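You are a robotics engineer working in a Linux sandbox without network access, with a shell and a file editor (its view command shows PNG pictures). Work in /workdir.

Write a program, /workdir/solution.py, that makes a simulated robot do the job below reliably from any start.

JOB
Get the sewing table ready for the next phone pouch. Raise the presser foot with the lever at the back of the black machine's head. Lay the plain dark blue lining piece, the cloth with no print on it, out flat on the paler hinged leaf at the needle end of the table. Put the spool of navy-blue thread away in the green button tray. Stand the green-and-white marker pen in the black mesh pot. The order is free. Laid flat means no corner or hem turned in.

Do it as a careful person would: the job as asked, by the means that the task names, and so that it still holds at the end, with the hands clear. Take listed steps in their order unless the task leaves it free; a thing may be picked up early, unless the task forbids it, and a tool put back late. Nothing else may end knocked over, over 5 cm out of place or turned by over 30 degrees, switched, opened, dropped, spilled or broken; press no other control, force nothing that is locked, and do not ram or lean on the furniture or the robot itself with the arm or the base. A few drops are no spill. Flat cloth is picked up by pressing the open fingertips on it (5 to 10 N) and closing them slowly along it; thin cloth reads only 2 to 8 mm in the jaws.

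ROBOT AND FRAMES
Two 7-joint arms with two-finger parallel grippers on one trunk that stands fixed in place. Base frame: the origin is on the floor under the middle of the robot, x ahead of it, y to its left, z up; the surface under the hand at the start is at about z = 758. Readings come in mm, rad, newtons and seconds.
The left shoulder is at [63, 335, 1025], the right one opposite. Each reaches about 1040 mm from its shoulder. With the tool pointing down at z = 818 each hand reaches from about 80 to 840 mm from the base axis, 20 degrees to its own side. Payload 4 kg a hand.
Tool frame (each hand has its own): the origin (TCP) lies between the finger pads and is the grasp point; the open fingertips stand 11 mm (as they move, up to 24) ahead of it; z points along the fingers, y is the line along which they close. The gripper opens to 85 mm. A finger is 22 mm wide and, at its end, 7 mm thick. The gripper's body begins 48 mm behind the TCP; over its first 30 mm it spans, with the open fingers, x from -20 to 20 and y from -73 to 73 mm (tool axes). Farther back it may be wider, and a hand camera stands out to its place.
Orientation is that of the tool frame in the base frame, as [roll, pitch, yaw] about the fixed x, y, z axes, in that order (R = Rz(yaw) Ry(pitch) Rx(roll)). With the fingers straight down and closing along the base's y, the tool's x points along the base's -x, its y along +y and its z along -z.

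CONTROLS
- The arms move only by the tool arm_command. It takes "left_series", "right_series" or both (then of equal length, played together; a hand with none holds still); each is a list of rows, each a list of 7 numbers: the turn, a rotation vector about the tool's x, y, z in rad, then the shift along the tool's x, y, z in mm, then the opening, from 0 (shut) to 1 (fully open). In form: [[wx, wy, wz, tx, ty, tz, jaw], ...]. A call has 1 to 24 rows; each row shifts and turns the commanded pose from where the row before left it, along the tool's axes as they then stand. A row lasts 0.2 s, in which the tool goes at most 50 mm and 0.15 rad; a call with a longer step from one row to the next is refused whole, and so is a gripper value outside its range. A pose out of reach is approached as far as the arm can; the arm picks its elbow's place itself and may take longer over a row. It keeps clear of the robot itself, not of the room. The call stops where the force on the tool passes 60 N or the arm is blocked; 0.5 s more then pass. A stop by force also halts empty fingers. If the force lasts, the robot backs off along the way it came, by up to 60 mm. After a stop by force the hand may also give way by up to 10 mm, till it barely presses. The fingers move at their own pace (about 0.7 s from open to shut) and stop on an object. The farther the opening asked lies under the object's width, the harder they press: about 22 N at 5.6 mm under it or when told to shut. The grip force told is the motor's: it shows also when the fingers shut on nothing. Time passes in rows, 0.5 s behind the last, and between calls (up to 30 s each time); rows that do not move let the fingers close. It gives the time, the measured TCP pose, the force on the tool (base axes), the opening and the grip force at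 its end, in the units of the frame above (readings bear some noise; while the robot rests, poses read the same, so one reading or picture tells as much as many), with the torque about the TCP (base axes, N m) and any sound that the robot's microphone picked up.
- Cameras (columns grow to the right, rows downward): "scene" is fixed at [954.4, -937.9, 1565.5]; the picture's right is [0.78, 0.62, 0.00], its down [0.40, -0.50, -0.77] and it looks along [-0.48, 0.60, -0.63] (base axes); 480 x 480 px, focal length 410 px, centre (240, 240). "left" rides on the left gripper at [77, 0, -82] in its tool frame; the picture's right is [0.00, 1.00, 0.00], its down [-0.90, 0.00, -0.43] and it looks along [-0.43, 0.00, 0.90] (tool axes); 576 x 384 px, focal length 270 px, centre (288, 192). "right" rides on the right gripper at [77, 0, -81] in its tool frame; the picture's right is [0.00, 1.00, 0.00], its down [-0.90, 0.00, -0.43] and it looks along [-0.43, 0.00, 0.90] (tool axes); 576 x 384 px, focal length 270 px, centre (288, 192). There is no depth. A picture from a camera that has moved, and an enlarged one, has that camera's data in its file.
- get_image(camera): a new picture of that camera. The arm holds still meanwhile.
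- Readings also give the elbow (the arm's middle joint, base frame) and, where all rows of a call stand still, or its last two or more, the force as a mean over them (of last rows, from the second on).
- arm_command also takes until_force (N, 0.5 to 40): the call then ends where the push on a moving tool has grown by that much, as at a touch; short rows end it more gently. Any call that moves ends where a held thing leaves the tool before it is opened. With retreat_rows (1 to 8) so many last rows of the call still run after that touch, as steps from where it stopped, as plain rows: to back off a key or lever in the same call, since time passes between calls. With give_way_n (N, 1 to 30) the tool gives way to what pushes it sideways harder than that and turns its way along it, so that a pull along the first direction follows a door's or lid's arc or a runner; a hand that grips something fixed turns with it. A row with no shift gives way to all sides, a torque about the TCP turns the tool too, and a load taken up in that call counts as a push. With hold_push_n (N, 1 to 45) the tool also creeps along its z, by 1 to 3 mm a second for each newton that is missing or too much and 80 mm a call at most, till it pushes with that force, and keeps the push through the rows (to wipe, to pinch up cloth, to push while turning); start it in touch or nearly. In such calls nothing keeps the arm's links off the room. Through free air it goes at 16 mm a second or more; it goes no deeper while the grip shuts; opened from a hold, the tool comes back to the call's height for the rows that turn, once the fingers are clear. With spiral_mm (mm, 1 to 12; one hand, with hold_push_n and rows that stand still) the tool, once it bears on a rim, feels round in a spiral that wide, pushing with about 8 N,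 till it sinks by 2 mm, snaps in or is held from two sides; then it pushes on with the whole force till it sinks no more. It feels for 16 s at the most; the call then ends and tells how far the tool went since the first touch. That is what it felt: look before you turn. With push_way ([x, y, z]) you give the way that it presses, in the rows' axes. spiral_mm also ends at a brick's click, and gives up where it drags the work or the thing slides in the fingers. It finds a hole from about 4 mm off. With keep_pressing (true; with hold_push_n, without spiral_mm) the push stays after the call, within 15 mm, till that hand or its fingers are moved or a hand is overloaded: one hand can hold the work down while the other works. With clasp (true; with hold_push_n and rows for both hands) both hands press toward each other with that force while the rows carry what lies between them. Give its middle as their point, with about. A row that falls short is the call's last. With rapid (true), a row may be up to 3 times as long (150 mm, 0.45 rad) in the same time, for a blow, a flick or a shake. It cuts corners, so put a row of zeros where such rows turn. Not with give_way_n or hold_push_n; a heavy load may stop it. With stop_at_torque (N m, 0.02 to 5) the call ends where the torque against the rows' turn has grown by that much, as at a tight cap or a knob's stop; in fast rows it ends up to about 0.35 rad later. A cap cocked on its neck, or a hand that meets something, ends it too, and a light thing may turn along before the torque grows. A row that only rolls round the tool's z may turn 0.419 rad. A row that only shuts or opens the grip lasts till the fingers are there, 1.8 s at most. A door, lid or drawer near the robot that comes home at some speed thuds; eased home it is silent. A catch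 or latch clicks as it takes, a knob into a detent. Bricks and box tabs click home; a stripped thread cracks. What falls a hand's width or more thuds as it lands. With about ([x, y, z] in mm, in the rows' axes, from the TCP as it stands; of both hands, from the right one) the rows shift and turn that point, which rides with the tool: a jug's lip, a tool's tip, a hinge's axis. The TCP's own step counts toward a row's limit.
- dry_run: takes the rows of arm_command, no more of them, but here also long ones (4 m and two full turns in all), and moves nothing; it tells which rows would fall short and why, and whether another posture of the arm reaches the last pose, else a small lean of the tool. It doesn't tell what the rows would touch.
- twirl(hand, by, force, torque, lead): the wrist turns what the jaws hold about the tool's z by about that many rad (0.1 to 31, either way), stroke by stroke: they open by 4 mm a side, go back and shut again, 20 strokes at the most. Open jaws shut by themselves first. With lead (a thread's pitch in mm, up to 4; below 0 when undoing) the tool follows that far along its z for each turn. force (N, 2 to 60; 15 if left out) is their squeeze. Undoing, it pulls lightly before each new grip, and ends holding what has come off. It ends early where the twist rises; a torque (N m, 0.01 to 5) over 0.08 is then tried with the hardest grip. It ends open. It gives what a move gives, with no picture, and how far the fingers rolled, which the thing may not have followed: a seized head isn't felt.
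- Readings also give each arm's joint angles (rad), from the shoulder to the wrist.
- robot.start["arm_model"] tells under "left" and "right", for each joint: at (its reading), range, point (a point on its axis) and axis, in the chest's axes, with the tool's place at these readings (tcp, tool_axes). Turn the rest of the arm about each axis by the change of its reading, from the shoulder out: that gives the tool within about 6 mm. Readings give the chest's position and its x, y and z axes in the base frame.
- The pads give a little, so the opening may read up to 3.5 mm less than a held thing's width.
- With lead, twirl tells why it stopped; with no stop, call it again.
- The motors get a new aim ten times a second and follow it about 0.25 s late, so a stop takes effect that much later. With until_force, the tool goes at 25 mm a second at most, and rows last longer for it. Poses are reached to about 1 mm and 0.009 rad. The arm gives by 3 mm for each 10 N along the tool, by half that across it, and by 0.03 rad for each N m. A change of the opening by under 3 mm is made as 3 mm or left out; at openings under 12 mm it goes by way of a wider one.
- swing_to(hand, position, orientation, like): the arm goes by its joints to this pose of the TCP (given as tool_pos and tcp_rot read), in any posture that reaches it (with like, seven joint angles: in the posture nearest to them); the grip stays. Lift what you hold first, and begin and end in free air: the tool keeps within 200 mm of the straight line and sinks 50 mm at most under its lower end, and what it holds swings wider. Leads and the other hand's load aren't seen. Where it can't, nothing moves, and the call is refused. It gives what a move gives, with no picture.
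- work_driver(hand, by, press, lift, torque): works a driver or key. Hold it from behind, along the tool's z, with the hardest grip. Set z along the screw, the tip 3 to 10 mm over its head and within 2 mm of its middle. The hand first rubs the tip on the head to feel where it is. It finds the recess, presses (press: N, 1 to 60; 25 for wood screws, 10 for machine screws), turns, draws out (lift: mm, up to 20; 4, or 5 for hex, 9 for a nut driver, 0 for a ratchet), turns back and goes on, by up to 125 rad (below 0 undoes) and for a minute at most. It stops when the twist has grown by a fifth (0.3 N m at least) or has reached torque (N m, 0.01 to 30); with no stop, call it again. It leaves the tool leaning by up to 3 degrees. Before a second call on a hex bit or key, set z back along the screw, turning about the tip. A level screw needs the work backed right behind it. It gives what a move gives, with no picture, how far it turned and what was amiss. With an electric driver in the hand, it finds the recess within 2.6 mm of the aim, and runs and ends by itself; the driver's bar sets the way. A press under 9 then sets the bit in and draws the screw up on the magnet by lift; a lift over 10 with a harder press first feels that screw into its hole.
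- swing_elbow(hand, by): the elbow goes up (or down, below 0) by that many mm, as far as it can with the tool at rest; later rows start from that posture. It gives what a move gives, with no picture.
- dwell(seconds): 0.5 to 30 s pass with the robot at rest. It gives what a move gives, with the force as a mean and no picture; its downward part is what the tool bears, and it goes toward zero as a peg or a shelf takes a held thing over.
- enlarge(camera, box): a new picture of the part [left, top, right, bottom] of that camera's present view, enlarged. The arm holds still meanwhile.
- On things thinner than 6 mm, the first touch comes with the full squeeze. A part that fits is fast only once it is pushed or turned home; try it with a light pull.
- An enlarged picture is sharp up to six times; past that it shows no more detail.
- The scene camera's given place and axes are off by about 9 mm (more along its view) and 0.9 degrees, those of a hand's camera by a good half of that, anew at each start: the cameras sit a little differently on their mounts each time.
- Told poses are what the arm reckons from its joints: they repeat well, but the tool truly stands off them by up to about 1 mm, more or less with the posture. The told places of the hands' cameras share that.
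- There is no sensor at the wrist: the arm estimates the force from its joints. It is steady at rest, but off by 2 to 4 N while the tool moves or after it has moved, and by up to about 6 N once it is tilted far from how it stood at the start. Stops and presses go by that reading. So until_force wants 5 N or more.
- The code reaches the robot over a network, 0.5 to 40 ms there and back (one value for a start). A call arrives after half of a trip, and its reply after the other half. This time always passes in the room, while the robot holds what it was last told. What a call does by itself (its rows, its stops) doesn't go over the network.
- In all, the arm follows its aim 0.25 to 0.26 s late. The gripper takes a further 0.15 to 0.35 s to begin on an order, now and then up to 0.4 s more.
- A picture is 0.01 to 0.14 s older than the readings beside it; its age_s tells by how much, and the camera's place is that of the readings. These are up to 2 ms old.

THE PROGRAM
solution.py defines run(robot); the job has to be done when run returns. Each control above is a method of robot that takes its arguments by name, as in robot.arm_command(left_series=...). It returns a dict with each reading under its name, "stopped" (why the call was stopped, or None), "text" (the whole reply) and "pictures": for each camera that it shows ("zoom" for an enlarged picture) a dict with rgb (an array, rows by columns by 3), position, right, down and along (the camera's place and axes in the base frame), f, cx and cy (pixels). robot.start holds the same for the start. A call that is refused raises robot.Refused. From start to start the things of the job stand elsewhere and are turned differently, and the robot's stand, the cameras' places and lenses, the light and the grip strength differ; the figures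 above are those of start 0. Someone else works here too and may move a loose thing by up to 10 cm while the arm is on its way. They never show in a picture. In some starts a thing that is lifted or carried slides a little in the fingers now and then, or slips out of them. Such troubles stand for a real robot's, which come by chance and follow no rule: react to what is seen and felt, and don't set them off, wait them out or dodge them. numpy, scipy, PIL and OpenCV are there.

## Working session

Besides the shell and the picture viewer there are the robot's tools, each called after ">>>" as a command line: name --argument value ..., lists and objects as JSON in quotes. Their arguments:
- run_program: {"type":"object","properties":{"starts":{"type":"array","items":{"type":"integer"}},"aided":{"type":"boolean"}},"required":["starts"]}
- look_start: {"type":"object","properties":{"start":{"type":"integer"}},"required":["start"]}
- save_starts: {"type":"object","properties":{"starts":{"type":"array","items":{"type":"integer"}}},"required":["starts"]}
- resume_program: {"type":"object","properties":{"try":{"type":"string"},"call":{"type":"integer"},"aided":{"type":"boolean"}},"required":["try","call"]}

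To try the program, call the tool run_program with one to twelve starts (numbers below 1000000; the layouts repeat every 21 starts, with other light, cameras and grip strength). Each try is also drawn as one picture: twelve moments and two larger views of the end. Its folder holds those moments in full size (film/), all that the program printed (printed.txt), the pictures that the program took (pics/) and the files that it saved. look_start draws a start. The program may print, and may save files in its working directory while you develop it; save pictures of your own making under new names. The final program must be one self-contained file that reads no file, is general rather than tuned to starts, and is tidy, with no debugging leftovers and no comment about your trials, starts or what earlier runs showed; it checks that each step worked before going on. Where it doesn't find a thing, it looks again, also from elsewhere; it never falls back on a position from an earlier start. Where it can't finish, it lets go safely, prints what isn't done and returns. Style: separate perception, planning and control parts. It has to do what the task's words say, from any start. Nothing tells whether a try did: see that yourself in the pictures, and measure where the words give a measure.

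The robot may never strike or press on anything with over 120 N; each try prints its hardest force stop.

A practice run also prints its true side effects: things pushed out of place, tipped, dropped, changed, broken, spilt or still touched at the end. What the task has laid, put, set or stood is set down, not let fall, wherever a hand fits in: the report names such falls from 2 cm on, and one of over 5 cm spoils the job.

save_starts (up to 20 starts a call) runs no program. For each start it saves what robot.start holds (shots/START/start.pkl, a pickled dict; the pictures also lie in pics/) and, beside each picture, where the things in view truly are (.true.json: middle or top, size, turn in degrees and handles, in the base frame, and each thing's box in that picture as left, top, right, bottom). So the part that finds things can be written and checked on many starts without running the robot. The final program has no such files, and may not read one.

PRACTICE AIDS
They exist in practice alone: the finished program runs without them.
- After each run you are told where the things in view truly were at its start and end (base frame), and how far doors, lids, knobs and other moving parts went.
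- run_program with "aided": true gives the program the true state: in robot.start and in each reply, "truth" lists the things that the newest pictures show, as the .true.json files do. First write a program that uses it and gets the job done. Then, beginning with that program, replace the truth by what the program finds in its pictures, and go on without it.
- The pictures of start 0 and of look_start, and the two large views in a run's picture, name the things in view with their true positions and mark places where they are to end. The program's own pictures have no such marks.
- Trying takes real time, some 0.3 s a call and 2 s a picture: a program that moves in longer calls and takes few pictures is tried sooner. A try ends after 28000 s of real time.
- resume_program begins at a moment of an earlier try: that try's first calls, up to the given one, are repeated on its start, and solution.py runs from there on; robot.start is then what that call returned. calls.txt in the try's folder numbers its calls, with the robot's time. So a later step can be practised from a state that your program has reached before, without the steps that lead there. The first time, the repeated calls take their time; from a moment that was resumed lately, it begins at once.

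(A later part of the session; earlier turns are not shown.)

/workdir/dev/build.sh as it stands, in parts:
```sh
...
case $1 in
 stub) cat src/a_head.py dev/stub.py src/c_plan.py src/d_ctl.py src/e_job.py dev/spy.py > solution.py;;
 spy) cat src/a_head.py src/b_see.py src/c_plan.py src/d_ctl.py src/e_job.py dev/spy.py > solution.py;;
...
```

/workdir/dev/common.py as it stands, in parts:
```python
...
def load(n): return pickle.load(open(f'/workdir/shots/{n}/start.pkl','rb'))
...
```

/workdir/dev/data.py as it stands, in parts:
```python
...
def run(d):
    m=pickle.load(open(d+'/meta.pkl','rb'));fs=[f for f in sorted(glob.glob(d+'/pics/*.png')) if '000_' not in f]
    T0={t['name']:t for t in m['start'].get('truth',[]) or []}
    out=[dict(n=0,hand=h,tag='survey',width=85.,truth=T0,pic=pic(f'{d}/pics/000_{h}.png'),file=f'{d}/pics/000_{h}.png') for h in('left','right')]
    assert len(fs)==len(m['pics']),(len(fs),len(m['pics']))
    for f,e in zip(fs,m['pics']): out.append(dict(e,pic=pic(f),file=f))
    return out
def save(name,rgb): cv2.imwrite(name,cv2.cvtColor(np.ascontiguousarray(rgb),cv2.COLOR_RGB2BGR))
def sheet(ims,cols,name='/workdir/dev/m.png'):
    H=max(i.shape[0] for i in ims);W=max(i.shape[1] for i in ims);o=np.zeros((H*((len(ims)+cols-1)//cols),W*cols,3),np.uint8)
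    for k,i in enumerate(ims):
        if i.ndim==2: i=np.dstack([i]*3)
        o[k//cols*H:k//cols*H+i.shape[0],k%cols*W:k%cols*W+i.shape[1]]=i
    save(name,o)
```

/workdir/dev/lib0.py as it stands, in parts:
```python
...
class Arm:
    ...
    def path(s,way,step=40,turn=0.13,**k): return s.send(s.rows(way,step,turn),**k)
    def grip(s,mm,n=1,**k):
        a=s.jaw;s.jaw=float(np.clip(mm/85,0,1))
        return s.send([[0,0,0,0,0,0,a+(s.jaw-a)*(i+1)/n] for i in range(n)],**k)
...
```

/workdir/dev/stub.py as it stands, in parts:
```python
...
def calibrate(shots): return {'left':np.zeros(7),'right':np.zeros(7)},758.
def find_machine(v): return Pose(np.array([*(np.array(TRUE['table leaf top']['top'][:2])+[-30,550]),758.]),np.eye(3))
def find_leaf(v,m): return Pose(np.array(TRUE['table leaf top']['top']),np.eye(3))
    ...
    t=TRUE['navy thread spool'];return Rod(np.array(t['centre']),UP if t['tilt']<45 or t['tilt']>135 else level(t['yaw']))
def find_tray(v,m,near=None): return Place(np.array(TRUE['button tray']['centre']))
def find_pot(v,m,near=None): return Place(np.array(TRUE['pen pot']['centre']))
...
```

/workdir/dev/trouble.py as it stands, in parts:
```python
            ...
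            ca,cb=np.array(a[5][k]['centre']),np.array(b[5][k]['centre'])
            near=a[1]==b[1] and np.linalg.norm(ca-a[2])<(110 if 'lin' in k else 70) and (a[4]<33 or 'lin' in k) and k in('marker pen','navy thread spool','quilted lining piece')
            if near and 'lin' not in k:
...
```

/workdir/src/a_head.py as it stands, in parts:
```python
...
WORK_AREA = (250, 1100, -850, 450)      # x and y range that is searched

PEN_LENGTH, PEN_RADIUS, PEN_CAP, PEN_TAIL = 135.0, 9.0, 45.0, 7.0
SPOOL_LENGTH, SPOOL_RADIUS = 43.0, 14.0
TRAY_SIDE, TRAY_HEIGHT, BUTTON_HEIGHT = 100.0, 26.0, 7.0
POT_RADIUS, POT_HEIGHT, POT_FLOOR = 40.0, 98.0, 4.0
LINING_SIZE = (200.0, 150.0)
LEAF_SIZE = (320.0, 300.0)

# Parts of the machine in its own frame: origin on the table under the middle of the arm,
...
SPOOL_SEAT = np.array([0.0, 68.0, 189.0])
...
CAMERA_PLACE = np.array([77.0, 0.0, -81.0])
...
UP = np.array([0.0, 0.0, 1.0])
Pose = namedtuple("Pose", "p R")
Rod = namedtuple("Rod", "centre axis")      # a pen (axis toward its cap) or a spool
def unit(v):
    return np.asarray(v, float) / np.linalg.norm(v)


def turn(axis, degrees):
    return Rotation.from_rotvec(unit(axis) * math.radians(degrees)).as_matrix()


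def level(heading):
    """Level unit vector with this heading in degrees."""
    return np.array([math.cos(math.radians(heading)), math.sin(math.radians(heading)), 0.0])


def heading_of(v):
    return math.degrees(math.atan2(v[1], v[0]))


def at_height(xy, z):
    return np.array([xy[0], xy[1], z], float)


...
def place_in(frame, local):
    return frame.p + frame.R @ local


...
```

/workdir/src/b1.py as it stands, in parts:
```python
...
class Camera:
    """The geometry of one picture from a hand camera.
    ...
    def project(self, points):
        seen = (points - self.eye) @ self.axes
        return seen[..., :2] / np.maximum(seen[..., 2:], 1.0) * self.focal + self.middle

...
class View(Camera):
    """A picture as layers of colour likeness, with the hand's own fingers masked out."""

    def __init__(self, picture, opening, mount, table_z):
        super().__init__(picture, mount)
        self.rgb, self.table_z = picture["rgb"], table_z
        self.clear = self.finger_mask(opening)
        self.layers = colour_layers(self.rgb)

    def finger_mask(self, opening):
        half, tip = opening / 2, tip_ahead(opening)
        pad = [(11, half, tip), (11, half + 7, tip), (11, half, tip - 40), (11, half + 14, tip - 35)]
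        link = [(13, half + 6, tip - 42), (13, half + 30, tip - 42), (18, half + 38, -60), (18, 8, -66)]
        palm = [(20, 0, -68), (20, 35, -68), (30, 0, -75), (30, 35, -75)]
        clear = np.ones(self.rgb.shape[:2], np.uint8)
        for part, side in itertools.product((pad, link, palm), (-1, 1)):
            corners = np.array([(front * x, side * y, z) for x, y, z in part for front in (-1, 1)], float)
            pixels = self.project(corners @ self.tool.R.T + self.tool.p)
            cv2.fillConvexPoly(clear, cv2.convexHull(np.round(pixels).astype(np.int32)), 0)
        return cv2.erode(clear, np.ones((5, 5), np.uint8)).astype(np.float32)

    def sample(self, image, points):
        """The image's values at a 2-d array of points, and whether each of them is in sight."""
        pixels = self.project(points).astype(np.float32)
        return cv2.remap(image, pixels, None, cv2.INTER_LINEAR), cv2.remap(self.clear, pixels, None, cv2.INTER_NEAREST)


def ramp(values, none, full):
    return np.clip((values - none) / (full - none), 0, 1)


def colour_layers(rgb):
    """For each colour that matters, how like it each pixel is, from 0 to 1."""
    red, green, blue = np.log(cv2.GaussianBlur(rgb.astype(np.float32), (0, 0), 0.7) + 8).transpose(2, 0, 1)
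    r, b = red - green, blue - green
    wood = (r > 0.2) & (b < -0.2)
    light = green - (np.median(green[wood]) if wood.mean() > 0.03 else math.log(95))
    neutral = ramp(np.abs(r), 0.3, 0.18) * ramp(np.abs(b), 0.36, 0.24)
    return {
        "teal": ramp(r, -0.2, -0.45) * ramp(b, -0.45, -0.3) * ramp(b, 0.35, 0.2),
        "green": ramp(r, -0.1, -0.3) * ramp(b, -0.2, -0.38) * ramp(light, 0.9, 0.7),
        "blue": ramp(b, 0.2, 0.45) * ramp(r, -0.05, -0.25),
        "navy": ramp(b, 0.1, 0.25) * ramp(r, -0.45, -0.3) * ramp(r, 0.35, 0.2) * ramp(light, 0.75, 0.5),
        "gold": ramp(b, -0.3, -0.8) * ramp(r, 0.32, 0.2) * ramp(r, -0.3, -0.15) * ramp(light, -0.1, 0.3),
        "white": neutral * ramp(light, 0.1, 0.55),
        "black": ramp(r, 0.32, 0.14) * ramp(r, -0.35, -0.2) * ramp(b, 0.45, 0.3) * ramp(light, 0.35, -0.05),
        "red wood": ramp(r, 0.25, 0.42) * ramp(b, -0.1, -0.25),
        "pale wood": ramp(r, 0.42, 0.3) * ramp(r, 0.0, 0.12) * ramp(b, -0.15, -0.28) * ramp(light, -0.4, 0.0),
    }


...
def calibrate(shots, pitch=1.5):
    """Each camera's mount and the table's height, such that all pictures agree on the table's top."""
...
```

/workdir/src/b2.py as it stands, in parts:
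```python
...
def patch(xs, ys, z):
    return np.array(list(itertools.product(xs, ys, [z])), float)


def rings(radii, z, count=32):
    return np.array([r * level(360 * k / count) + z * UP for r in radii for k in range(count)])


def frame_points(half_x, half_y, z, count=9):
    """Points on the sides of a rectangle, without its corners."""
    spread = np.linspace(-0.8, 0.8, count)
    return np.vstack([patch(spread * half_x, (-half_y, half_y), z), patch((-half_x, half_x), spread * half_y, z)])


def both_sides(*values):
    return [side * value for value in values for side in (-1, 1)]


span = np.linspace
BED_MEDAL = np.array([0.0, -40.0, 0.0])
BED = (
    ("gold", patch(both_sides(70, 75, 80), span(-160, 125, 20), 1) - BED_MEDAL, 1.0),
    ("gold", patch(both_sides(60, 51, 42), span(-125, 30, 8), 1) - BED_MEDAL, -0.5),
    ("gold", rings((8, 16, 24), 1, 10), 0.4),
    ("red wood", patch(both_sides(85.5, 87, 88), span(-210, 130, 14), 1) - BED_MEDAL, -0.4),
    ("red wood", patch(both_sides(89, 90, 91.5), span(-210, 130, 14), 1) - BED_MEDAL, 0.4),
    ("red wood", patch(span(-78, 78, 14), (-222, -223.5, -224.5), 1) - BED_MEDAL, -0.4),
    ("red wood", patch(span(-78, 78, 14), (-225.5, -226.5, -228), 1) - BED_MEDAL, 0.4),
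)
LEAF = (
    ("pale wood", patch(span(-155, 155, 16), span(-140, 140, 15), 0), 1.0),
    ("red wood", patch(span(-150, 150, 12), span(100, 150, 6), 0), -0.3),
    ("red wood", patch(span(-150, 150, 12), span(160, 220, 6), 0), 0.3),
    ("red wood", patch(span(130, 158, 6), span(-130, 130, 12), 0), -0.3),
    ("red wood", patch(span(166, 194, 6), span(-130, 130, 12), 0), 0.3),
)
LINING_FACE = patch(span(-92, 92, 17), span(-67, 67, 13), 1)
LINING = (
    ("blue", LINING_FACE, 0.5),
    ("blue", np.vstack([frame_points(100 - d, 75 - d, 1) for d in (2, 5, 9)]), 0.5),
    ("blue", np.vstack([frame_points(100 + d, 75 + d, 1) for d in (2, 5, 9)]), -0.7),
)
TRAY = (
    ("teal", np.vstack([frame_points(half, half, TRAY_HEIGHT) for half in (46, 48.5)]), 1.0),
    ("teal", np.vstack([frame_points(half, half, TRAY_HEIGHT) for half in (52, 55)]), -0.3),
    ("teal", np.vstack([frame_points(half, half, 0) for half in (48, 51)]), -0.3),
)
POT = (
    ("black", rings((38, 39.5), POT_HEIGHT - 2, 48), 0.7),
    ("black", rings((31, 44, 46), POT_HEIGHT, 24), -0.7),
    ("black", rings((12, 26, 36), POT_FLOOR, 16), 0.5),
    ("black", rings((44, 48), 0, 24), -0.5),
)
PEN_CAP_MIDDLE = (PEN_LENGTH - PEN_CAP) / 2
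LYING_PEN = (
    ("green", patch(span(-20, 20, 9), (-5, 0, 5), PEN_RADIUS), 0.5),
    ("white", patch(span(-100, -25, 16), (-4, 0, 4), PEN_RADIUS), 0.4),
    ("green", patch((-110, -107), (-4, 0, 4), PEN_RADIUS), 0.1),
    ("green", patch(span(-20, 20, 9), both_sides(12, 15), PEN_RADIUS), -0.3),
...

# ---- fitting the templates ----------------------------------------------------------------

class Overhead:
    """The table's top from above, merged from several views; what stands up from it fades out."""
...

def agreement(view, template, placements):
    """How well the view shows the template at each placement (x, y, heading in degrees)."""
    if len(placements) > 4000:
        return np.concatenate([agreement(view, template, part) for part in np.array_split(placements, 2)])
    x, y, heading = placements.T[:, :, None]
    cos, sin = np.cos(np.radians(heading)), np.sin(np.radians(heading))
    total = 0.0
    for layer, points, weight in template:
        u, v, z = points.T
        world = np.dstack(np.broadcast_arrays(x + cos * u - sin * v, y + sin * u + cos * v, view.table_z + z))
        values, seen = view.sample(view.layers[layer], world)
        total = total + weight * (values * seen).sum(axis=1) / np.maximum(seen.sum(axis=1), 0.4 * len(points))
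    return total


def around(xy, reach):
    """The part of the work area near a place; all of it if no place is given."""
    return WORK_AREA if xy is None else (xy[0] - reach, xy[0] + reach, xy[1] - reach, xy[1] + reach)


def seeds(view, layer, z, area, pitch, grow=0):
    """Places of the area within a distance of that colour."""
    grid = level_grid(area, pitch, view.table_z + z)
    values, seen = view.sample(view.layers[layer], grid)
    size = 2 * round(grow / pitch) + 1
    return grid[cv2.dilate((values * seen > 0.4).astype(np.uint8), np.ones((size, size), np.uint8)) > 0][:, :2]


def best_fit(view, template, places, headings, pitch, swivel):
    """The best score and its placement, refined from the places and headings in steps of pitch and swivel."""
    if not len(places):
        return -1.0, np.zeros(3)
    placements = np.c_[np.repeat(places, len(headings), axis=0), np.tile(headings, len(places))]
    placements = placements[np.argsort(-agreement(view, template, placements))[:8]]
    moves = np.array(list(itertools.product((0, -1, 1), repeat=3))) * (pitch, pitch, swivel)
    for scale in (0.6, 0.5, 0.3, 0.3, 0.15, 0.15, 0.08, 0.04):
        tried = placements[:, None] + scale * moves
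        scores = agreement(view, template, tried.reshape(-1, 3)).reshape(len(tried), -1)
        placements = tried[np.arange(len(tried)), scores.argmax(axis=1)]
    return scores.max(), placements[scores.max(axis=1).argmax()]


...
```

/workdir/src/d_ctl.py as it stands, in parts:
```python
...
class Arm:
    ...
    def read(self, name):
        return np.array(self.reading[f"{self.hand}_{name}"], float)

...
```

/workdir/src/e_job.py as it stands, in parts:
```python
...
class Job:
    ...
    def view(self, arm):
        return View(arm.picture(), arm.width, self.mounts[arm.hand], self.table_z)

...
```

```bash
cd /workdir; python3 - <<'E'
s=open('src/a_head.py').read()
s=s.replace('135.0, 9.0, 45.0, 7.0','135.0, 9.0, 47.0, 7.0').replace('LEAF_SIZE = (320.0, 300.0)\n','')
open('src/a_head.py','w').write(s)
s=open('src/b1.py').read()
s=s.replace('''    """A picture as layers of colour likeness, with the hand's own fingers masked out."""

    def __init__(self, picture, opening, mount, table_z):
''','''    """A picture as layers of colour likeness, with the fingers and what they hold masked out."""

    def __init__(self, picture, opening, mount, table_z, load=None):
''').replace('''        self.layers = colour_layers(self.rgb)
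''','''        self.layers = colour_layers(self.rgb)
        for ball in [] if load is None else load:
            centre = place_in(self.tool, ball[:3])
            radius = self.focal * (ball[3] + 1) / np.linalg.norm(centre - self.eye)
            cv2.circle(self.clear, np.round(self.project(centre)).astype(int).tolist(), int(radius), 0, -1)
''')
s=s.replace('''"gold": ramp(b, -0.3, -0.8) * ramp(r, 0.32, 0.2) * ramp(r, -0.3, -0.15) * ramp(light, -0.1, 0.3),''','''"gold": ramp(b, -0.2, -0.6) * ramp(r, 0.32, 0.2) * ramp(r, -0.3, -0.15) * ramp(light, -0.3, 0.15),''')
open('src/b1.py','w').write(s)
s=open('src/b2.py').read()
a=s.index('span = np.linspace');b=s.index('# ---- fitting the templates')
s=s[:a]+'''span = np.linspace
BED_MEDAL = np.array([0.0, -40.0, 0.0])     # the gold medallion, in the machine's frame
BED = tuple((layer, points - BED_MEDAL, weight) for layer, points, weight in (
    ("gold", patch(both_sides(70, 75, 80), span(-160, 125, 20), 1), 0.7),
    ("gold", patch(both_sides(42, 52, 62, 72), (-215, -208), 1), 0.4),
    ("gold", patch(both_sides(42, 51, 60), span(-170, 30, 10), 1), -0.5),
    ("gold", rings((8, 16, 24), 1, 10) + BED_MEDAL, 0.3),
    ("red wood", patch(both_sides(83, 87, 88.5), span(-210, 130, 14), 1), -0.4),
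    ("red wood", patch(both_sides(90.5, 92, 96), span(-210, 130, 14), 1), 0.4),
    ("red wood", patch(span(-78, 78, 14), (-220, -224, -225.7), 1), -0.4),
    ("red wood", patch(span(-78, 78, 14), (-227.5, -229, -233), 1), 0.4),
))
LEAF = (
    ("pale wood", patch(span(-172, 172, 16), span(-160, 150, 15), 0), 1.0),
    ("red wood", patch(span(-150, 150, 12), span(100, 150, 6), 0), -0.3),
    ("red wood", patch(span(-150, 150, 12), span(160, 220, 6), 0), 0.3),
    ("red wood", patch(span(148, 176, 6), span(-130, 130, 12), 0), -0.3),
    ("red wood", patch(span(184, 212, 6), span(-130, 130, 12), 0), 0.3),
)
LINING_FACE = patch(span(-90, 90, 19), span(-66, 66, 13), 1)
LINING = (
    ("blue", LINING_FACE, 0.5),
    ("blue", np.vstack([frame_points(100 - d, 75 - d, 1) for d in (2, 5, 9)]), 0.5),
    ("blue", np.vstack([frame_points(100 + d, 75 + d, 1) for d in (2, 5, 9)]), -0.7),
)
TRAY = (
    ("teal", np.vstack([frame_points(half, half, TRAY_HEIGHT) for half in (47, 49)]), 0.5),
    ("teal", np.vstack([frame_points(half, half, 3) for half in (46, 48)]), 0.5),
    ("teal", np.vstack([frame_points(half, half, TRAY_HEIGHT) for half in (52, 54)]), -0.3),
    ("teal", np.vstack([frame_points(half, half, 0) for half in (52, 54)]), -0.3),
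)
POT = (
    ("black", rings((38.5, 40), POT_HEIGHT - 2, 48), 0.7),
    ("black", rings((31, 44, 46), POT_HEIGHT, 24), -0.7),
    ("black", rings((12, 26, 36), POT_FLOOR, 16), 0.5),
    ("black", rings((44, 48), 0, 24), -0.5),
)
PEN_CAP_MIDDLE = (PEN_LENGTH - PEN_CAP) / 2     # the origin of the pen's template
LYING_PEN = (
    ("white", patch(span(-101, -26, 16), (-5, 0, 5), PEN_RADIUS), 0.4),
    ("green", patch(span(-21.5, 21.5, 9), (-6, 0, 6), PEN_RADIUS), 0.5),
    ("green", patch((-110, -107), (-4, 0, 4), PEN_RADIUS), 0.1),
    ("green", patch(span(-20, 20, 9), both_sides(12, 15), PEN_RADIUS), -0.3),
    ("white", patch(span(-100, -25, 9), both_sides(11, 14), PEN_RADIUS), -0.2),
    ("green", patch((-31, -28, -25.5, 26, 29), (-4, 0, 4), PEN_RADIUS), -0.2),
)
LYING_SPOOL = (
    ("navy", patch(span(-15, 15, 7), span(-10, 10, 5), SPOOL_RADIUS), 0.8),
    ("white", patch(both_sides(20.5), span(-10, 10, 7), SPOOL_RADIUS), 0.3),
    ("navy", frame_points(25, 17, SPOOL_RADIUS), -0.8),
)


def standing_spool(foot, from_above):
    """The template of a spool standing at that height; from above, its top flange hides the thread."""
    top = foot + SPOOL_LENGTH
    flange = (("white", rings((6, 9, 12, 13), top, 16), 1.0), ("white", rings((15, 16, 18), top, 16), -0.8))
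    if from_above:
        return flange
    thread = np.vstack([rings((4,), foot + z, 4) for z in (4, 9, 14)])
    return tuple((layer, points, 0.6 * weight) for layer, points, weight in flange) + (("navy", thread, 0.45),)


def held_pen(cap_ahead):
    """The template of the pen seen along it from the hand: x toward its far end, y toward the camera."""
    end = PEN_LENGTH / 2
    near_band, far_band = (PEN_TAIL, PEN_CAP) if cap_ahead else (PEN_CAP, PEN_TAIL)

    def strip(xs, ys):
        return np.vstack([patch(xs, ys, z) for z in (-3, 0, 3)])

    return (
        ("green", strip([-end], span(-7, 7, 6)), 0.2),
        ("green", strip(span(1 - end, near_band - end - 1, 5), [PEN_RADIUS]), 0.15),
        ("white", strip(span(near_band - end + 2, end - far_band - 3, 12), [PEN_RADIUS]), 0.3),
        ("green", strip(span(end - far_band + 2, end - 2, 6), [PEN_RADIUS]), 0.35),
        ("green", strip([-end], (-10.5, -12, -14)), -0.2),
        ("green", strip((end + 4, end + 9, end + 15), [PEN_RADIUS]), -0.2),
    )


'''+s[b:]
a=s.index('def agreement');b=s.index('def around')
s=s[:a]+'''def laid_out(view, points, placements):
    """A template's points at each placement (x, y, heading in degrees)."""
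    x, y, heading = placements.T[:, :, None]
    cos, sin = np.cos(np.radians(heading)), np.sin(np.radians(heading))
    u, v, z = points.T
    return np.dstack(np.broadcast_arrays(x + cos * u - sin * v, y + sin * u + cos * v, view.table_z + z))


def agreement(view, template, placements):
    """How well the view shows the template at each placement."""
    if len(placements) > 4000:
        return np.concatenate([agreement(view, template, part) for part in np.array_split(placements, 2)])
    total = 0.0
    for layer, points, weight in template:
        values, seen = view.sample(view.layers[layer], laid_out(view, points, placements))
        total = total + weight * (values * seen).sum(axis=1) / np.maximum(seen.sum(axis=1), 0.4 * len(points))
    return total


'''+s[b:]
a=s.index('def best_fit')
s=s[:a]+'''Fit = namedtuple("Fit", "score placement in_sight")


def best_fit(view, template, places, headings, pitch, swivel):
    """The best placement, refined from the places and headings in steps of pitch and swivel."""
    if not len(places):
        return Fit(0.0, np.zeros(3), 0.0)
    placements = np.c_[np.repeat(places, len(headings), axis=0), np.tile(headings, len(places))]
    placements = placements[np.argsort(-agreement(view, template, placements))[:12]]
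    moves = np.array(list(itertools.product((0, -1, 1), repeat=3))) * (pitch, pitch, swivel)
    for scale in (0.6, 0.5, 0.3, 0.3, 0.15, 0.15, 0.08, 0.04):
        tried = placements[:, None] + scale * moves
        scores = agreement(view, template, tried.reshape(-1, 3)).reshape(len(tried), -1)
        placements = tried[np.arange(len(tried)), scores.argmax(axis=1)]
    best = placements[scores.max(axis=1).argmax()]
    points = np.vstack([points for _, points, _ in template])
    return Fit(scores.max(), best, view.sample(view.clear, laid_out(view, points, best[None]))[1].mean())


# ---- the things ---------------------------------------------------------------------------

# Where a thing was seen, its axis (a pen's toward the cap), how well it fitted and how much of it showed.
Sighting = namedtuple("Sighting", "centre axis score in_sight")


def sighting(view, fit, z, least, near=None, upright=False):
    """The fit as a sighting, if it is good enough; a thing that was not expected there has to show whole."""
    if fit.score < LEAST(least) or fit.in_sight < (0.9 if near is None else 0.4):
        return None
    return Sighting(at_height(fit.placement, view.table_z + z), UP if upright else level(fit.placement[2]),
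                    fit.score, fit.in_sight)


def best_of(sightings):
    return max(filter(None, sightings), key=lambda found: found.score, default=None)


def find_machine(overhead):
    """The machine's frame, from the gold border and the edges of its bed."""
    fit = best_fit(overhead, BED, seeds(overhead, "gold", 1, WORK_AREA, 6), range(0, 360, 4), 6, 3)
    medal = sighting(overhead, fit, 0, 0.9)
    axes = turn(UP, fit.placement[2])
    return medal and Pose(medal.centre - axes @ BED_MEDAL, axes)


def find_leaf(overhead, machine):
    """The middle of the pale wood beyond the machine's needle end."""
    places = seeds(overhead, "pale wood", 0, WORK_AREA, 12)
    places = places[(places - machine.p[:2]) @ machine.R[:2, 1] < -300]
    fit = best_fit(overhead, LEAF, places, [heading_of(machine.R[:, 0])], 12, 0)
    return sighting(overhead, fit, 0, 0.8, near=fit.placement)


def find_lining(view, machine, near=None):
    places = seeds(view, "blue", 1, around(near, 160), 14)
    return sighting(view, best_fit(view, LINING, places, range(0, 180, 12), 14, 12), 1, 0.6, near)


def find_tray(view, machine, near=None):
    places = seeds(view, "teal", TRAY_HEIGHT, around(near, 160), 6, grow=36)
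    return sighting(view, best_fit(view, TRAY, places, range(0, 90, 10), 6, 10), 0, 0.5, near, upright=True)


def find_pot(view, machine, near=None):
    places = seeds(view, "black", POT_FLOOR, around(near, 160), 3, grow=0 if near is None else 40)
    return sighting(view, best_fit(view, POT, places, [0], 3, 0), 0, 0.45, near, upright=True)


def find_pen(view, machine, near=None):
    """A pen that lies on the table."""
    places = seeds(view, "green", PEN_RADIUS, around(near, 210), 5)
    cap = sighting(view, best_fit(view, LYING_PEN, places, range(0, 360, 8), 5, 8), PEN_RADIUS, 0.55, near)
    return cap and cap._replace(centre=cap.centre - PEN_CAP_MIDDLE * cap.axis)


def find_standing_spool(view, foot, near, reach):
    from_above = near is not None and unit(view.eye - at_height(near, view.table_z + foot))[2] > 0.85
    places = seeds(view, "white", foot + SPOOL_LENGTH, around(near, min(reach, 25) if from_above else reach), 3, grow=3)
    fit = best_fit(view, standing_spool(foot, from_above), places, [0], 3, 0)
    return sighting(view, fit, foot + SPOOL_LENGTH / 2, 0.55, near, upright=True)


def find_spool(view, machine, near=None):
    """The navy spool: on the machine's pin, or standing or lying lower down."""
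    seat = place_in(machine, SPOOL_SEAT)
    if near is None or np.linalg.norm(near - seat) < 60:
        on_pin = find_standing_spool(view, SPOOL_SEAT[2], seat, 9)
        if on_pin or near is not None:
            return on_pin
    places = seeds(view, "navy", SPOOL_RADIUS, around(near, 160), 4)
    lying = sighting(view, best_fit(view, LYING_SPOOL, places, range(0, 180, 15), 4, 15), SPOOL_RADIUS, 0.7, near)
    return best_of([lying, find_standing_spool(view, BUTTON_HEIGHT / 2, near, 160)])


def shows_pen_in_pot(view, pot):
    """Whether a green end stands over the pot's mouth, with the pen's colours running down into the pot."""
    height = POT_FLOOR + PEN_LENGTH - 8
    tops = seeds(view, "green", height, around(pot.centre, 54), 3)
    if not len(tops):
        return False
    tops = np.c_[tops, np.full(len(tops), view.table_z + height)]
    feet = pot.centre + rings((0.1, 15, 29), POT_FLOOR, 12)
    shares = span(0.08, 0.5, 12)[:, None]
    lines = (tops[:, None, None] * (1 - shares) + feet[:, None] * shares).reshape(-1, len(shares), 3)
    values, _ = view.sample(np.maximum(view.layers["white"], view.layers["green"]), lines[:30000])
    return values.mean(axis=1).max() > LEAST(0.6)


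def flatness(view, lining):
    """The share of the lining's full face, out to its corners, that the view shows in its colour."""
    placement = np.array([[*lining.centre[:2], heading_of(lining.axis)]])
    values, seen = view.sample(view.layers["blue"], laid_out(view, LINING_FACE, placement))
    return (values * seen > 0.3).mean()


class BetweenFingers:
    """A view in the plane between the fingers: x and y span the tool's x and z."""

    def __init__(self, view):
        self.view, self.layers, self.table_z = view, view.layers, 0.0

    def sample(self, image, points):
        return self.view.sample(image, points[..., [0, 2, 1]] @ self.view.tool.R.T + self.view.tool.p)


def find_held_pen(view, expected, cap_ahead):
    """The pen in the tool frame, its axis toward the far end, after it may have slid or swung in the grip."""
    centre, way = expected.centre[[0, 2]], expected.axis[[0, 2]]
    ahead = (centre - (0, 18)) @ way
    pivot = centre - ahead * way
    slide, swing = np.array(list(itertools.product(span(-30, 30, 41), span(-36, 36, 49)))).T
    angle = math.atan2(way[1], way[0]) + np.radians(swing)
    ways = np.c_[np.cos(angle), np.sin(angle)]
    centres = pivot + (ahead + slide)[:, None] * ways
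    side = np.sign((CAMERA_PLACE[[0, 2]] - centre) @ (-way[1], way[0]))
    template = [(layer, points * (1, side, 1), weight) for layer, points, weight in held_pen(cap_ahead)]
    scores = agreement(BetweenFingers(view), template, np.c_[centres, np.degrees(angle)])
    best = np.argmax(scores - 1e-3 * (np.abs(slide) + np.abs(swing)))
    if scores[best] < LEAST(0.6):
        return expected
    return Rod(np.insert(centres[best], 1, 0.0), np.insert(ways[best], 1, 0.0))


'''
open('src/b2.py','w').write(s)
E
cat > dev/ev.py <<'E'
import sys,time,os; sys.path.insert(0,'/workdir/dev')
from data import *
exec('\n'.join(open('/workdir/src/'+f).read() for f in('a_head.py','b1.py','b2.py','c_plan.py')).replace('fit.score < LEAST(least)','fit.score < 0.05').replace('fit.score < least','fit.score < 0.05').replace('return values.mean(axis=1).max() >','return values.mean(axis=1).max() #'))
LEAST=lambda x:x
D={}
def add(k,*v): D.setdefault(k,[]).append(v)
def vis(v,P): return v.sample(v.clear,np.array(P,float)[None])[1].mean()
NM=dict(lining='quilted lining piece',tray='button tray',pot='pen pot',pen='marker pen',spool='navy thread spool')
want=sys.argv[1].split(',');ML=[];PP=[[],[]]
for d in sys.argv[2:]:
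    R=run(d)
    if not os.path.exists(d+'/cal.pkl'): pickle.dump(calibrate([(e['hand'],e['pic']) for e in R[:11]]),open(d+'/cal.pkl','wb'))
    m,z=pickle.load(open(d+'/cal.pkl','rb'));V=[View(e['pic'],e['width'],m[e['hand']],z) for e in R]
    M=np.array(R[-1]['truth']['table leaf top']['top'])+[-30,550,0];mc=Pose(at_height(M,z),np.eye(3));id=d.split('start')[-1]
    if 'machine' in want:
        o=Overhead(V[:11],('gold','red wood','pale wood'));q=find_machine(o);lf=find_leaf(o,q)
        ML.append([*(q.p-M),heading_of(q.R[:,0]),agreement(o,BED,np.array([[*place_in(q,BED_MEDAL)[:2],heading_of(q.R[:,0])]]))[0],*(lf.centre-M-[30,-550,0])[:2],lf.score])
    for e,v in zip(R,V):
        T=e['truth'];tag=e['tag'].replace('/view/picture','').replace('/picture','');tid=id+'/%d'%e['n']
        if 'held' in want and 10<e['width']<20 and 'pen' in tag:
            t=T['marker pen'];c=v.tool.R.T@(t['centre']-v.tool.p);ex=Rod(np.array([-30,0,41.]),np.array([-.866,0,.5]));h=find_held_pen(v,ex,True)
            if h is ex or np.linalg.norm(h.centre-c)>3 or abs(h.axis[2]-.5)>.04: print(tid,c,h.centre,round(np.degrees(np.arcsin(h.axis[2]))-30,1),h is ex)
        if 'inpot' in want and 'pen pot' in T and e['width']>30:
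            c=at_height(T['pen pot']['centre'],z)
            if vis(v,c+rings((30,),120,8))>.9 and np.linalg.norm(c-v.eye)<600: PP[int(T['marker pen']['centre'][2]>800)].append((round(float(shows_pen_in_pot(v,Sighting(c,0,0,0))),2),tid))
        for k,n in NM.items():
            if n not in T or k not in want: continue
            c=np.array(T[n]['centre']);held=e['width']<32 and np.linalg.norm(c-v.tool.p)<70
            if held: continue
            there=c[2]<780 if k=='pen' else True
            f=eval('find_'+k);inview=vis(v,c+rings((30,),0,8))
            if e['n']==0 or 'survey' in tag or 'search' in tag:
                s=f(v,mc);kk=k+' global';want_seen=inview>.9 and np.linalg.norm(c-v.eye)<600
            elif inview>.3 and np.linalg.norm(c-v.eye)<420:
                s=f(v,mc,c+[4,-3,0]);kk=k+' near '+(tag.split('/')[1] if k in tag or (k,tag[:5]) in(('tray','put_s'),('pot','stand')) else 'other');want_seen=True
            else: continue
            add(kk,-1 if s is None else s.score,999 if s is None or not there else np.linalg.norm((s.centre-c)*[1,1,k=='spool']),there and want_seen,tid,None if s is None else (s.centre-c)[:2],0 if s is None else s.in_sight)
if ML: print('machine x y z yaw score leaf',np.min(ML,0),np.mean(ML,0),np.max(ML,0),sep='\n')
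if 'inpot' in want: print('not in pot',sorted(PP[0])[-4:],'in pot',sorted(PP[1])[:6],len(PP[1]))
for k,L in sorted(D.items()):
    ok=[l for l in L if l[1]<12];bad=sorted([l for l in L if l[1]>=12 and l[0]>0],key=lambda l:-l[0]);miss=[l for l in L if l[2] and l[1]>=12]
    print(k,'n',len(ok),*(('score',np.percentile([l[0] for l in ok],[0,10,50]),'err',np.percentile([l[1] for l in ok],[50,100]).round(1),'bias',np.mean([l[4] for l in ok],0).round(1)) if ok else ()),'miss',len(miss),[l[3] for l in miss[:2]],'false',*[f'{l[0]:.2f}:{int(l[1])}@{l[3]}' for l in bad[:3]])
E
time python3 dev/ev.py machine,lining,tray,pot,pen,spool,held,inpot runs/009* runs/010*
```

```text
0/63 [-30.58  -0.56  40.59] [-27.4   0.   39.5] 0.0 False
0/66 [-29.91   0.41  41.26] [-27.4   0.   39.5] 0.0 False
0/68 [-30.23   0.41  41.93] [-27.4   0.   39.5] 0.0 FalseTraceback (most recent call last):
  File "/workdir/dev/ev.py", line 35, in <module>
    s=f(v,mc,c+[4,-3,0]);kk=k+' near '+(tag.split('/')[1] if k in tag or (k,tag[:5]) in(('tray','put_s'),('pot','stand')) else 'other');want_seen=True
                                        ~~~~~~~~~~~~~~^^^
IndexError: list index out of range

real	0m9.113s
user	0m8.795s
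sys	0m0.920s
```

```bash
cd /workdir; sed -i "s|tag.split('/')\[1\]|(tag+'/-').split('/')[1]|; s|np.linalg.norm(h.centre-c)>3|np.linalg.norm(h.centre-c)>5|" dev/ev.py; time python3 dev/ev.py machine,lining,tray,pot,pen,spool,held,inpot runs/009* runs/010*
```

```text
12/66 [-31.19   0.22  41.58] [-24.8   0.   38. ] 0.0 False
12/69 [-30.09  -0.76  42.01] [-24.8   0.   38. ] 0.0 False
12/71 [-30.05  -0.98  42.49] [-24.8   0.   38. ] 0.0 False
15/65 [-30.46  -0.37  41.38] [-24.38   0.    38.71] 1.5 False
15/68 [-29.22  -1.3   41.94] [-24.38   0.    38.71] 1.5 False
15/70 [-29.65  -1.36  42.07] [-26.1    0.    38.75] 0.0 False
16/63 [-31.27   0.29  40.95] [-24.8   0.   38. ] 0.0 False
16/67 [-29.48  -0.32  41.74] [-24.8   0.   38. ] 0.0 False
16/69 [-29.73  -1.06  42.08] [-26.1    0.    38.75] 0.0 False
2/66 [-29.6   -1.64  43.12] [-26.46   0.    41.04] 3.0 False
2/69 [-29.53  -0.37  45.79] [-27.19   0.    42.64] 4.5 False
2/71 [-29.83  -0.91  45.21] [-28.43   0.    43.49] 4.5 False
2/74 [-29.93  -0.61  44.79] [-28.98   0.    42.67] 3.0 False
20/69 [-30.    -0.47  40.77] [-24.8   0.   38. ] 0.0 False
20/74 [-28.74   0.02  41.82] [-24.8   0.   38. ] 0.0 False
machine x y z yaw score leaf
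[-1.04 -1.3  -0.95  0.45  1.03 -3.16 -5.    1.24]
[ 0.57 -0.11  0.57  0.64  1.13 -1.74 -1.26  1.34]
[ 1.51  1.74  2.33  0.93  1.24 -0.68  2.04  1.42]
not in pot [(0.0, '7/7'), (0.0, '7/9'), (0.27, '7/3'), (0.38, '7/5')] in pot [(1.0, '0/74'), (1.0, '10/74'), (1.0, '10/89'), (1.0, '12/77'), (1.0, '14/81'), (1.0, '15/76')] 12
lining global n 38 score [0.74 0.81 0.89] err [1.8 6. ] bias [-0.9  0.8] miss 0 [] false
lining near close_in n 10 score [0.95 0.96 0.97] err [1.3 2.1] bias [-0.2  0.8] miss 0 [] false
lining near other n 11 score [0.86 0.91 0.95] err [2.8 7.9] bias [-2.4  2.4] miss 0 [] false
pen global n 75 score [0.62 0.67 0.88] err [2.3 8.7] bias [-1.2 -0.8] miss 6 ['0/3', '12/3'] false 0.43:376@2/14 0.29:404@14/14 0.29:516@7/20
pen near - n 0 miss 0 [] false 0.70:999@15/76 0.69:999@14/81 0.69:999@12/77
pen near close_in n 10 score [0.72 0.73 0.77] err [7.1 7.9] bias [-1.5  6.9] miss 0 [] false
pen near inspect n 0 miss 0 [] false 0.66:999@7/72
pen near other n 0 miss 0 [] false 0.70:999@20/95 0.70:999@12/92 0.69:999@5/95
pot global n 41 score [0.43 0.58 0.71] err [1.9 6.7] bias [-1.8  0.5] miss 10 ['0/3', '0/7'] false 0.38:157@7/16 0.37:537@20/0 0.37:343@5/16
pot near - n 11 score [0.57 0.63 0.73] err [2.  7.8] bias [-1.9 -0.5] miss 1 ['16/63'] false 0.48:43@16/63
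pot near close_in n 2 score [0.58 0.58 0.58] err [5.5 8.7] bias [-1.6 -4.2] miss 0 [] false
pot near inspect n 1 score [0.76 0.76 0.76] err [9.8 9.8] bias [-9.8  1.2] miss 0 [] false
pot near other n 10 score [0.48 0.54 0.73] err [3.8 5.9] bias [-2.4 -0.1] miss 4 ['14/57', '20/46'] false 0.36:206@14/57 0.26:22@20/87
pot near set_down n 13 score [0.35 0.36 0.53] err [2.4 7.2] bias [-1.6  0.7] miss 5 ['0/66', '12/71'] false
spool global n 44 score [0.62 0.76 0.85] err [2.6 9.7] bias [-0.5 -1.2] miss 1 ['7/9'] false 0.79:349@12/9 0.78:366@2/9 0.78:337@20/9
spool near close_in n 10 score [0.95 0.96 0.97] err [2.  3.5] bias [-0.1  0.4] miss 0 [] false
spool near other n 17 score [0.61 0.77 0.89] err [5.  7.5] bias [0.4 1.9] miss 5 ['0/71', '12/60'] false 0.83:12@16/72 0.82:14@0/71 0.80:15@12/60
tray global n 51 score [0.25 0.35 0.45] err [ 5.9 12. ] bias [-2.1 -0. ] miss 1 ['5/14'] false 0.37:15@10/0 0.06:477@0/11
tray near other n 13 score [0.41 0.44 0.5 ] err [4.4 8.9] bias [-1.2 -0.4] miss 3 ['12/60', '12/66'] false 0.32:52@12/60 0.31:62@12/66
tray near set_down n 18 score [0.42 0.46 0.53] err [3.1 7.7] bias [0.3 0.1] miss 0 [] false
real	1m31.752s
user	1m28.805s
sys	0m6.833s
```

```bash
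cd /workdir; python3 - <<'E'
s=open('src/b1.py').read()
s=s.replace('''def colour_layers(rgb):''','''def filled(layer):
    """The layer with the holes and bays of its larger patches filled in."""
    outlines, _ = cv2.findContours((layer > 0.5).astype(np.uint8), cv2.RETR_EXTERNAL, cv2.CHAIN_APPROX_SIMPLE)
    hulls = np.zeros(layer.shape, np.uint8)
    for outline in outlines:
        if cv2.contourArea(outline) > 60:
            cv2.fillConvexPoly(hulls, cv2.convexHull(outline), 1)
    return np.maximum(layer, cv2.erode(hulls, np.ones((3, 3), np.uint8)))


def colour_layers(rgb):''').replace('''"teal": ramp(r, -0.2, -0.45) * ramp(b, -0.45, -0.3) * ramp(b, 0.35, 0.2),''','''"teal": filled(ramp(r, -0.1, -0.4) * ramp(b, -0.45, -0.3) * ramp(b, 0.35, 0.2)),''')
open('src/b1.py','w').write(s)
s=open('src/b2.py').read()
a=s.index('BED = tuple');b=s.index('LEAF = (')
s=s[:a]+'''BED_GOLD = tuple(("gold", points - BED_MEDAL, weight) for points, weight in (
    (patch(both_sides(70, 75, 80), span(-160, 125, 20), 1), 0.7),
    (patch(both_sides(42, 52, 62, 72), (-215, -208), 1), 0.4),
    (patch(both_sides(42, 51, 60), span(-170, 30, 10), 1), -0.5),
    (rings((8, 16, 24), 1, 10) + BED_MEDAL, 0.3),
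))
BED_EDGES = tuple(("red wood", points - BED_MEDAL, weight) for points, weight in (
    (patch(both_sides(84, 87, 88.5), span(-210, 130, 30), 1), -0.4),
    (patch(both_sides(90.5, 92, 95), span(-210, 130, 30), 1), 0.4),
    (patch(span(-70, 70, 14), (-221, -224, -225.7), 1), -0.2),
    (patch(span(-70, 70, 14), (-227.5, -229, -232), 1), 0.2),
))
'''+s[b:]
s=s.replace('''    fit = best_fit(overhead, BED, seeds(overhead, "gold", 1, WORK_AREA, 6), range(0, 360, 4), 6, 3)
    medal = sighting(overhead, fit, 0, 0.9)
    axes = turn(UP, fit.placement[2])
    return medal and Pose(medal.centre - axes @ BED_MEDAL, axes)
''','''    rough = best_fit(overhead, BED_GOLD + BED_EDGES, seeds(overhead, "gold", 1, WORK_AREA, 6), range(0, 360, 4), 6, 3)
    if rough.score < 0.7:
        return None
    fine = best_fit(overhead, BED_EDGES, rough.placement[None, :2], rough.placement[2:], 2, 0.7).placement
    axes = turn(UP, fine[2])
    return Pose(at_height(fine, overhead.table_z) - axes @ BED_MEDAL, axes)
''')
s=s.replace('''for half in (47, 49)]), 0.5),
    ("teal", np.vstack([frame_points(half, half, 3) for half in (46, 48)]), 0.5),
    ("teal", np.vstack([frame_points(half, half, TRAY_HEIGHT) for half in (52, 54)]), -0.3),
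    ("teal", np.vstack([frame_points(half, half, 0) for half in (52, 54)]), -0.3),''','''for half in (46, 48, 50)]), 0.5),
    ("teal", np.vstack([frame_points(half, half, 0) for half in (44, 46, 48)]), 0.5),
    ("teal", np.vstack([frame_points(half, half, TRAY_HEIGHT) for half in (51, 53, 55)]), -0.4),
    ("teal", np.vstack([frame_points(half, half, 0) for half in (49, 51, 53)]), -0.4),''').replace('6, grow=36)','6)')
s=s.replace('rings((38.5, 40), POT_HEIGHT - 2, 48)','rings((38.5, 40), POT_HEIGHT - 4, 48)')
s=s.replace('''    ("white", patch(span(-101, -26, 16), (-5, 0, 5), PEN_RADIUS), 0.4),
    ("green", patch(span(-21.5, 21.5, 9), (-6, 0, 6), PEN_RADIUS), 0.5),
    ("green", patch((-110, -107), (-4, 0, 4), PEN_RADIUS), 0.1),''','''    ("white", patch(span(-101, -26, 16), (-4, 0, 4), 15), 0.4),
    ("green", patch(span(-21.5, 20, 9), (-4, 0, 4), 15), 0.5),
    ("green", patch((-110, -107), (-4, 0, 4), 15), 0.1),''').replace('''patch((-31, -28, -25.5, 26, 29), (-4, 0, 4), PEN_RADIUS), -0.2)''','''patch((-31, -28, -25.5, 26, 29), (-4, 0, 4), 17), -0.2)''')
open('src/b2.py','w').write(s)
E
sed -i 's/agreement(o,BED,/agreement(o,BED_GOLD+BED_EDGES,/' dev/ev.py;  python3 dev/ev.py machine,tray,pot,pen runs/009* runs/010* | cut -c1-150
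```

```text
machine x y z yaw score leaf
[-1.06 -1.46 -0.95 -0.09  0.91 -2.96 -5.04  1.24]
[ 0.38 -0.37  0.57  0.02  1.   -1.84 -0.4   1.35]
[ 1.72  1.2   2.33  0.21  1.11 -0.88  5.28  1.42]
pen global n 75 score [0.65 0.73 0.89] err [2.  9.8] bias [-1.4  1.2] miss 6 ['0/3', '12/3'] false 0.41:348@2/14 0.31:442@14/14 0.31:485@7/20
pen near - n 0 miss 0 [] false 0.71:999@15/76 0.68:999@20/80 0.67:999@5/80
pen near close_in n 10 score [0.73 0.76 0.8 ] err [2.2 3.1] bias [-0.4 -1.5] miss 0 [] false
pen near inspect n 0 miss 0 [] false 0.66:999@7/72
pen near other n 0 miss 0 [] false 0.75:999@20/95 0.72:999@5/95 0.71:999@2/92
pot global n 41 score [0.44 0.57 0.74] err [1.4 4.7] bias [-0.6  0.6] miss 10 ['0/3', '0/7'] false 0.38:157@7/16 0.37:537@20/0 0.37:690@10/14
pot near - n 11 score [0.57 0.68 0.74] err [1.4 6.6] bias [-0.5 -0.3] miss 1 ['16/63'] false 0.47:65@16/63
pot near close_in n 2 score [0.65 0.65 0.65] err [6.  9.6] bias [-1.7 -4.3] miss 0 [] false
pot near inspect n 1 score [0.72 0.72 0.72] err [7.9 7.9] bias [-7.7  1.7] miss 0 [] false
pot near other n 10 score [0.5  0.52 0.73] err [2.8 4.8] bias [-1.9  0.1] miss 4 ['14/57', '20/46'] false 0.40:207@14/57 0.30:29@20/87
pot near set_down n 13 score [0.35 0.37 0.55] err [2.2 7.3] bias [-1.   0.1] miss 5 ['0/66', '12/71'] false
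tray global n 50 score [0.31 0.34 0.44] err [ 4.6 10.2] bias [-3.1 -0.7] miss 2 ['10/14', '5/14'] false 0.42:17@10/14 0.40:25@14/0 0.05:270@15/11
tray near other n 13 score [0.39 0.46 0.49] err [3.7 6.9] bias [-2.1 -2.1] miss 3 ['12/60', '12/66'] false 0.56:19@14/75 0.27:53@12/60 0.26:63@12/66
tray near set_down n 18 score [0.4  0.41 0.42] err [2.4 8.2] bias [-0.6 -0. ] miss 0 [] false
```

```bash
cd /workdir; cat > /tmp/c.py <<'E'
import sys,time; sys.path.insert(0,'/workdir/dev')
from data import *
exec('\n'.join(open('/workdir/src/'+f).read() for f in('a_head.py','b1.py','b2.py')))
P={};H=np.arange(42,62,1.)
for d in sorted(glob.glob('runs/010*')):
    R=run(d);m,z=pickle.load(open(d+'/cal.pkl','rb'))
    for e in R:
        t=e['truth'].get('button tray')
        if not t: continue
        v=Camera(e['pic'],m[e['hand']]);c=at_height(t['centre'],758);dist=np.linalg.norm(c-v.eye)
        if dist>600: continue
        v=View(e['pic'],e['width'],m[e['hand']],z)
        for k in range(4):
            n=level(t['yaw']+90*k);s=np.cross(UP,n);w=v.eye-(c+50*n);ang=np.degrees(np.arctan2(w@n,w[2]))
            pts=c+H[:,None,None]*n+span(-30,30,7)[:,None]*s+(0 if ang>0 else 26)*UP
            a,ok=v.sample(v.layers['teal'],pts)
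            if ok.min()>0: P.setdefault((dist<300,int(ang//20)),[]).append(a.mean(1))
for k in sorted(P): print(k,len(P[k]),''.join(str(int(x*9.9)) for x in np.mean(P[k],0)))
E
python3 /tmp/c.py
```

```text
(np.False_, -4) 4 11000000000000000000
(np.False_, -3) 24 87653200000000000000
(np.False_, -2) 45 99998631000000000000
(np.False_, -1) 40 99998643110000000000
(np.False_, 0) 43 99987532000000000000
(np.False_, 1) 34 99864200000000000000
(np.False_, 2) 12 97531000000000000000
(np.False_, 3) 8 11000000000000000000
(np.True_, -3) 1 99972000000000000000
(np.True_, -2) 1 99999300000000000000
(np.True_, -1) 31 99999863000000000000
(np.True_, 0) 2 99999852000000000000
(np.True_, 1) 1 99995200000000000000
```

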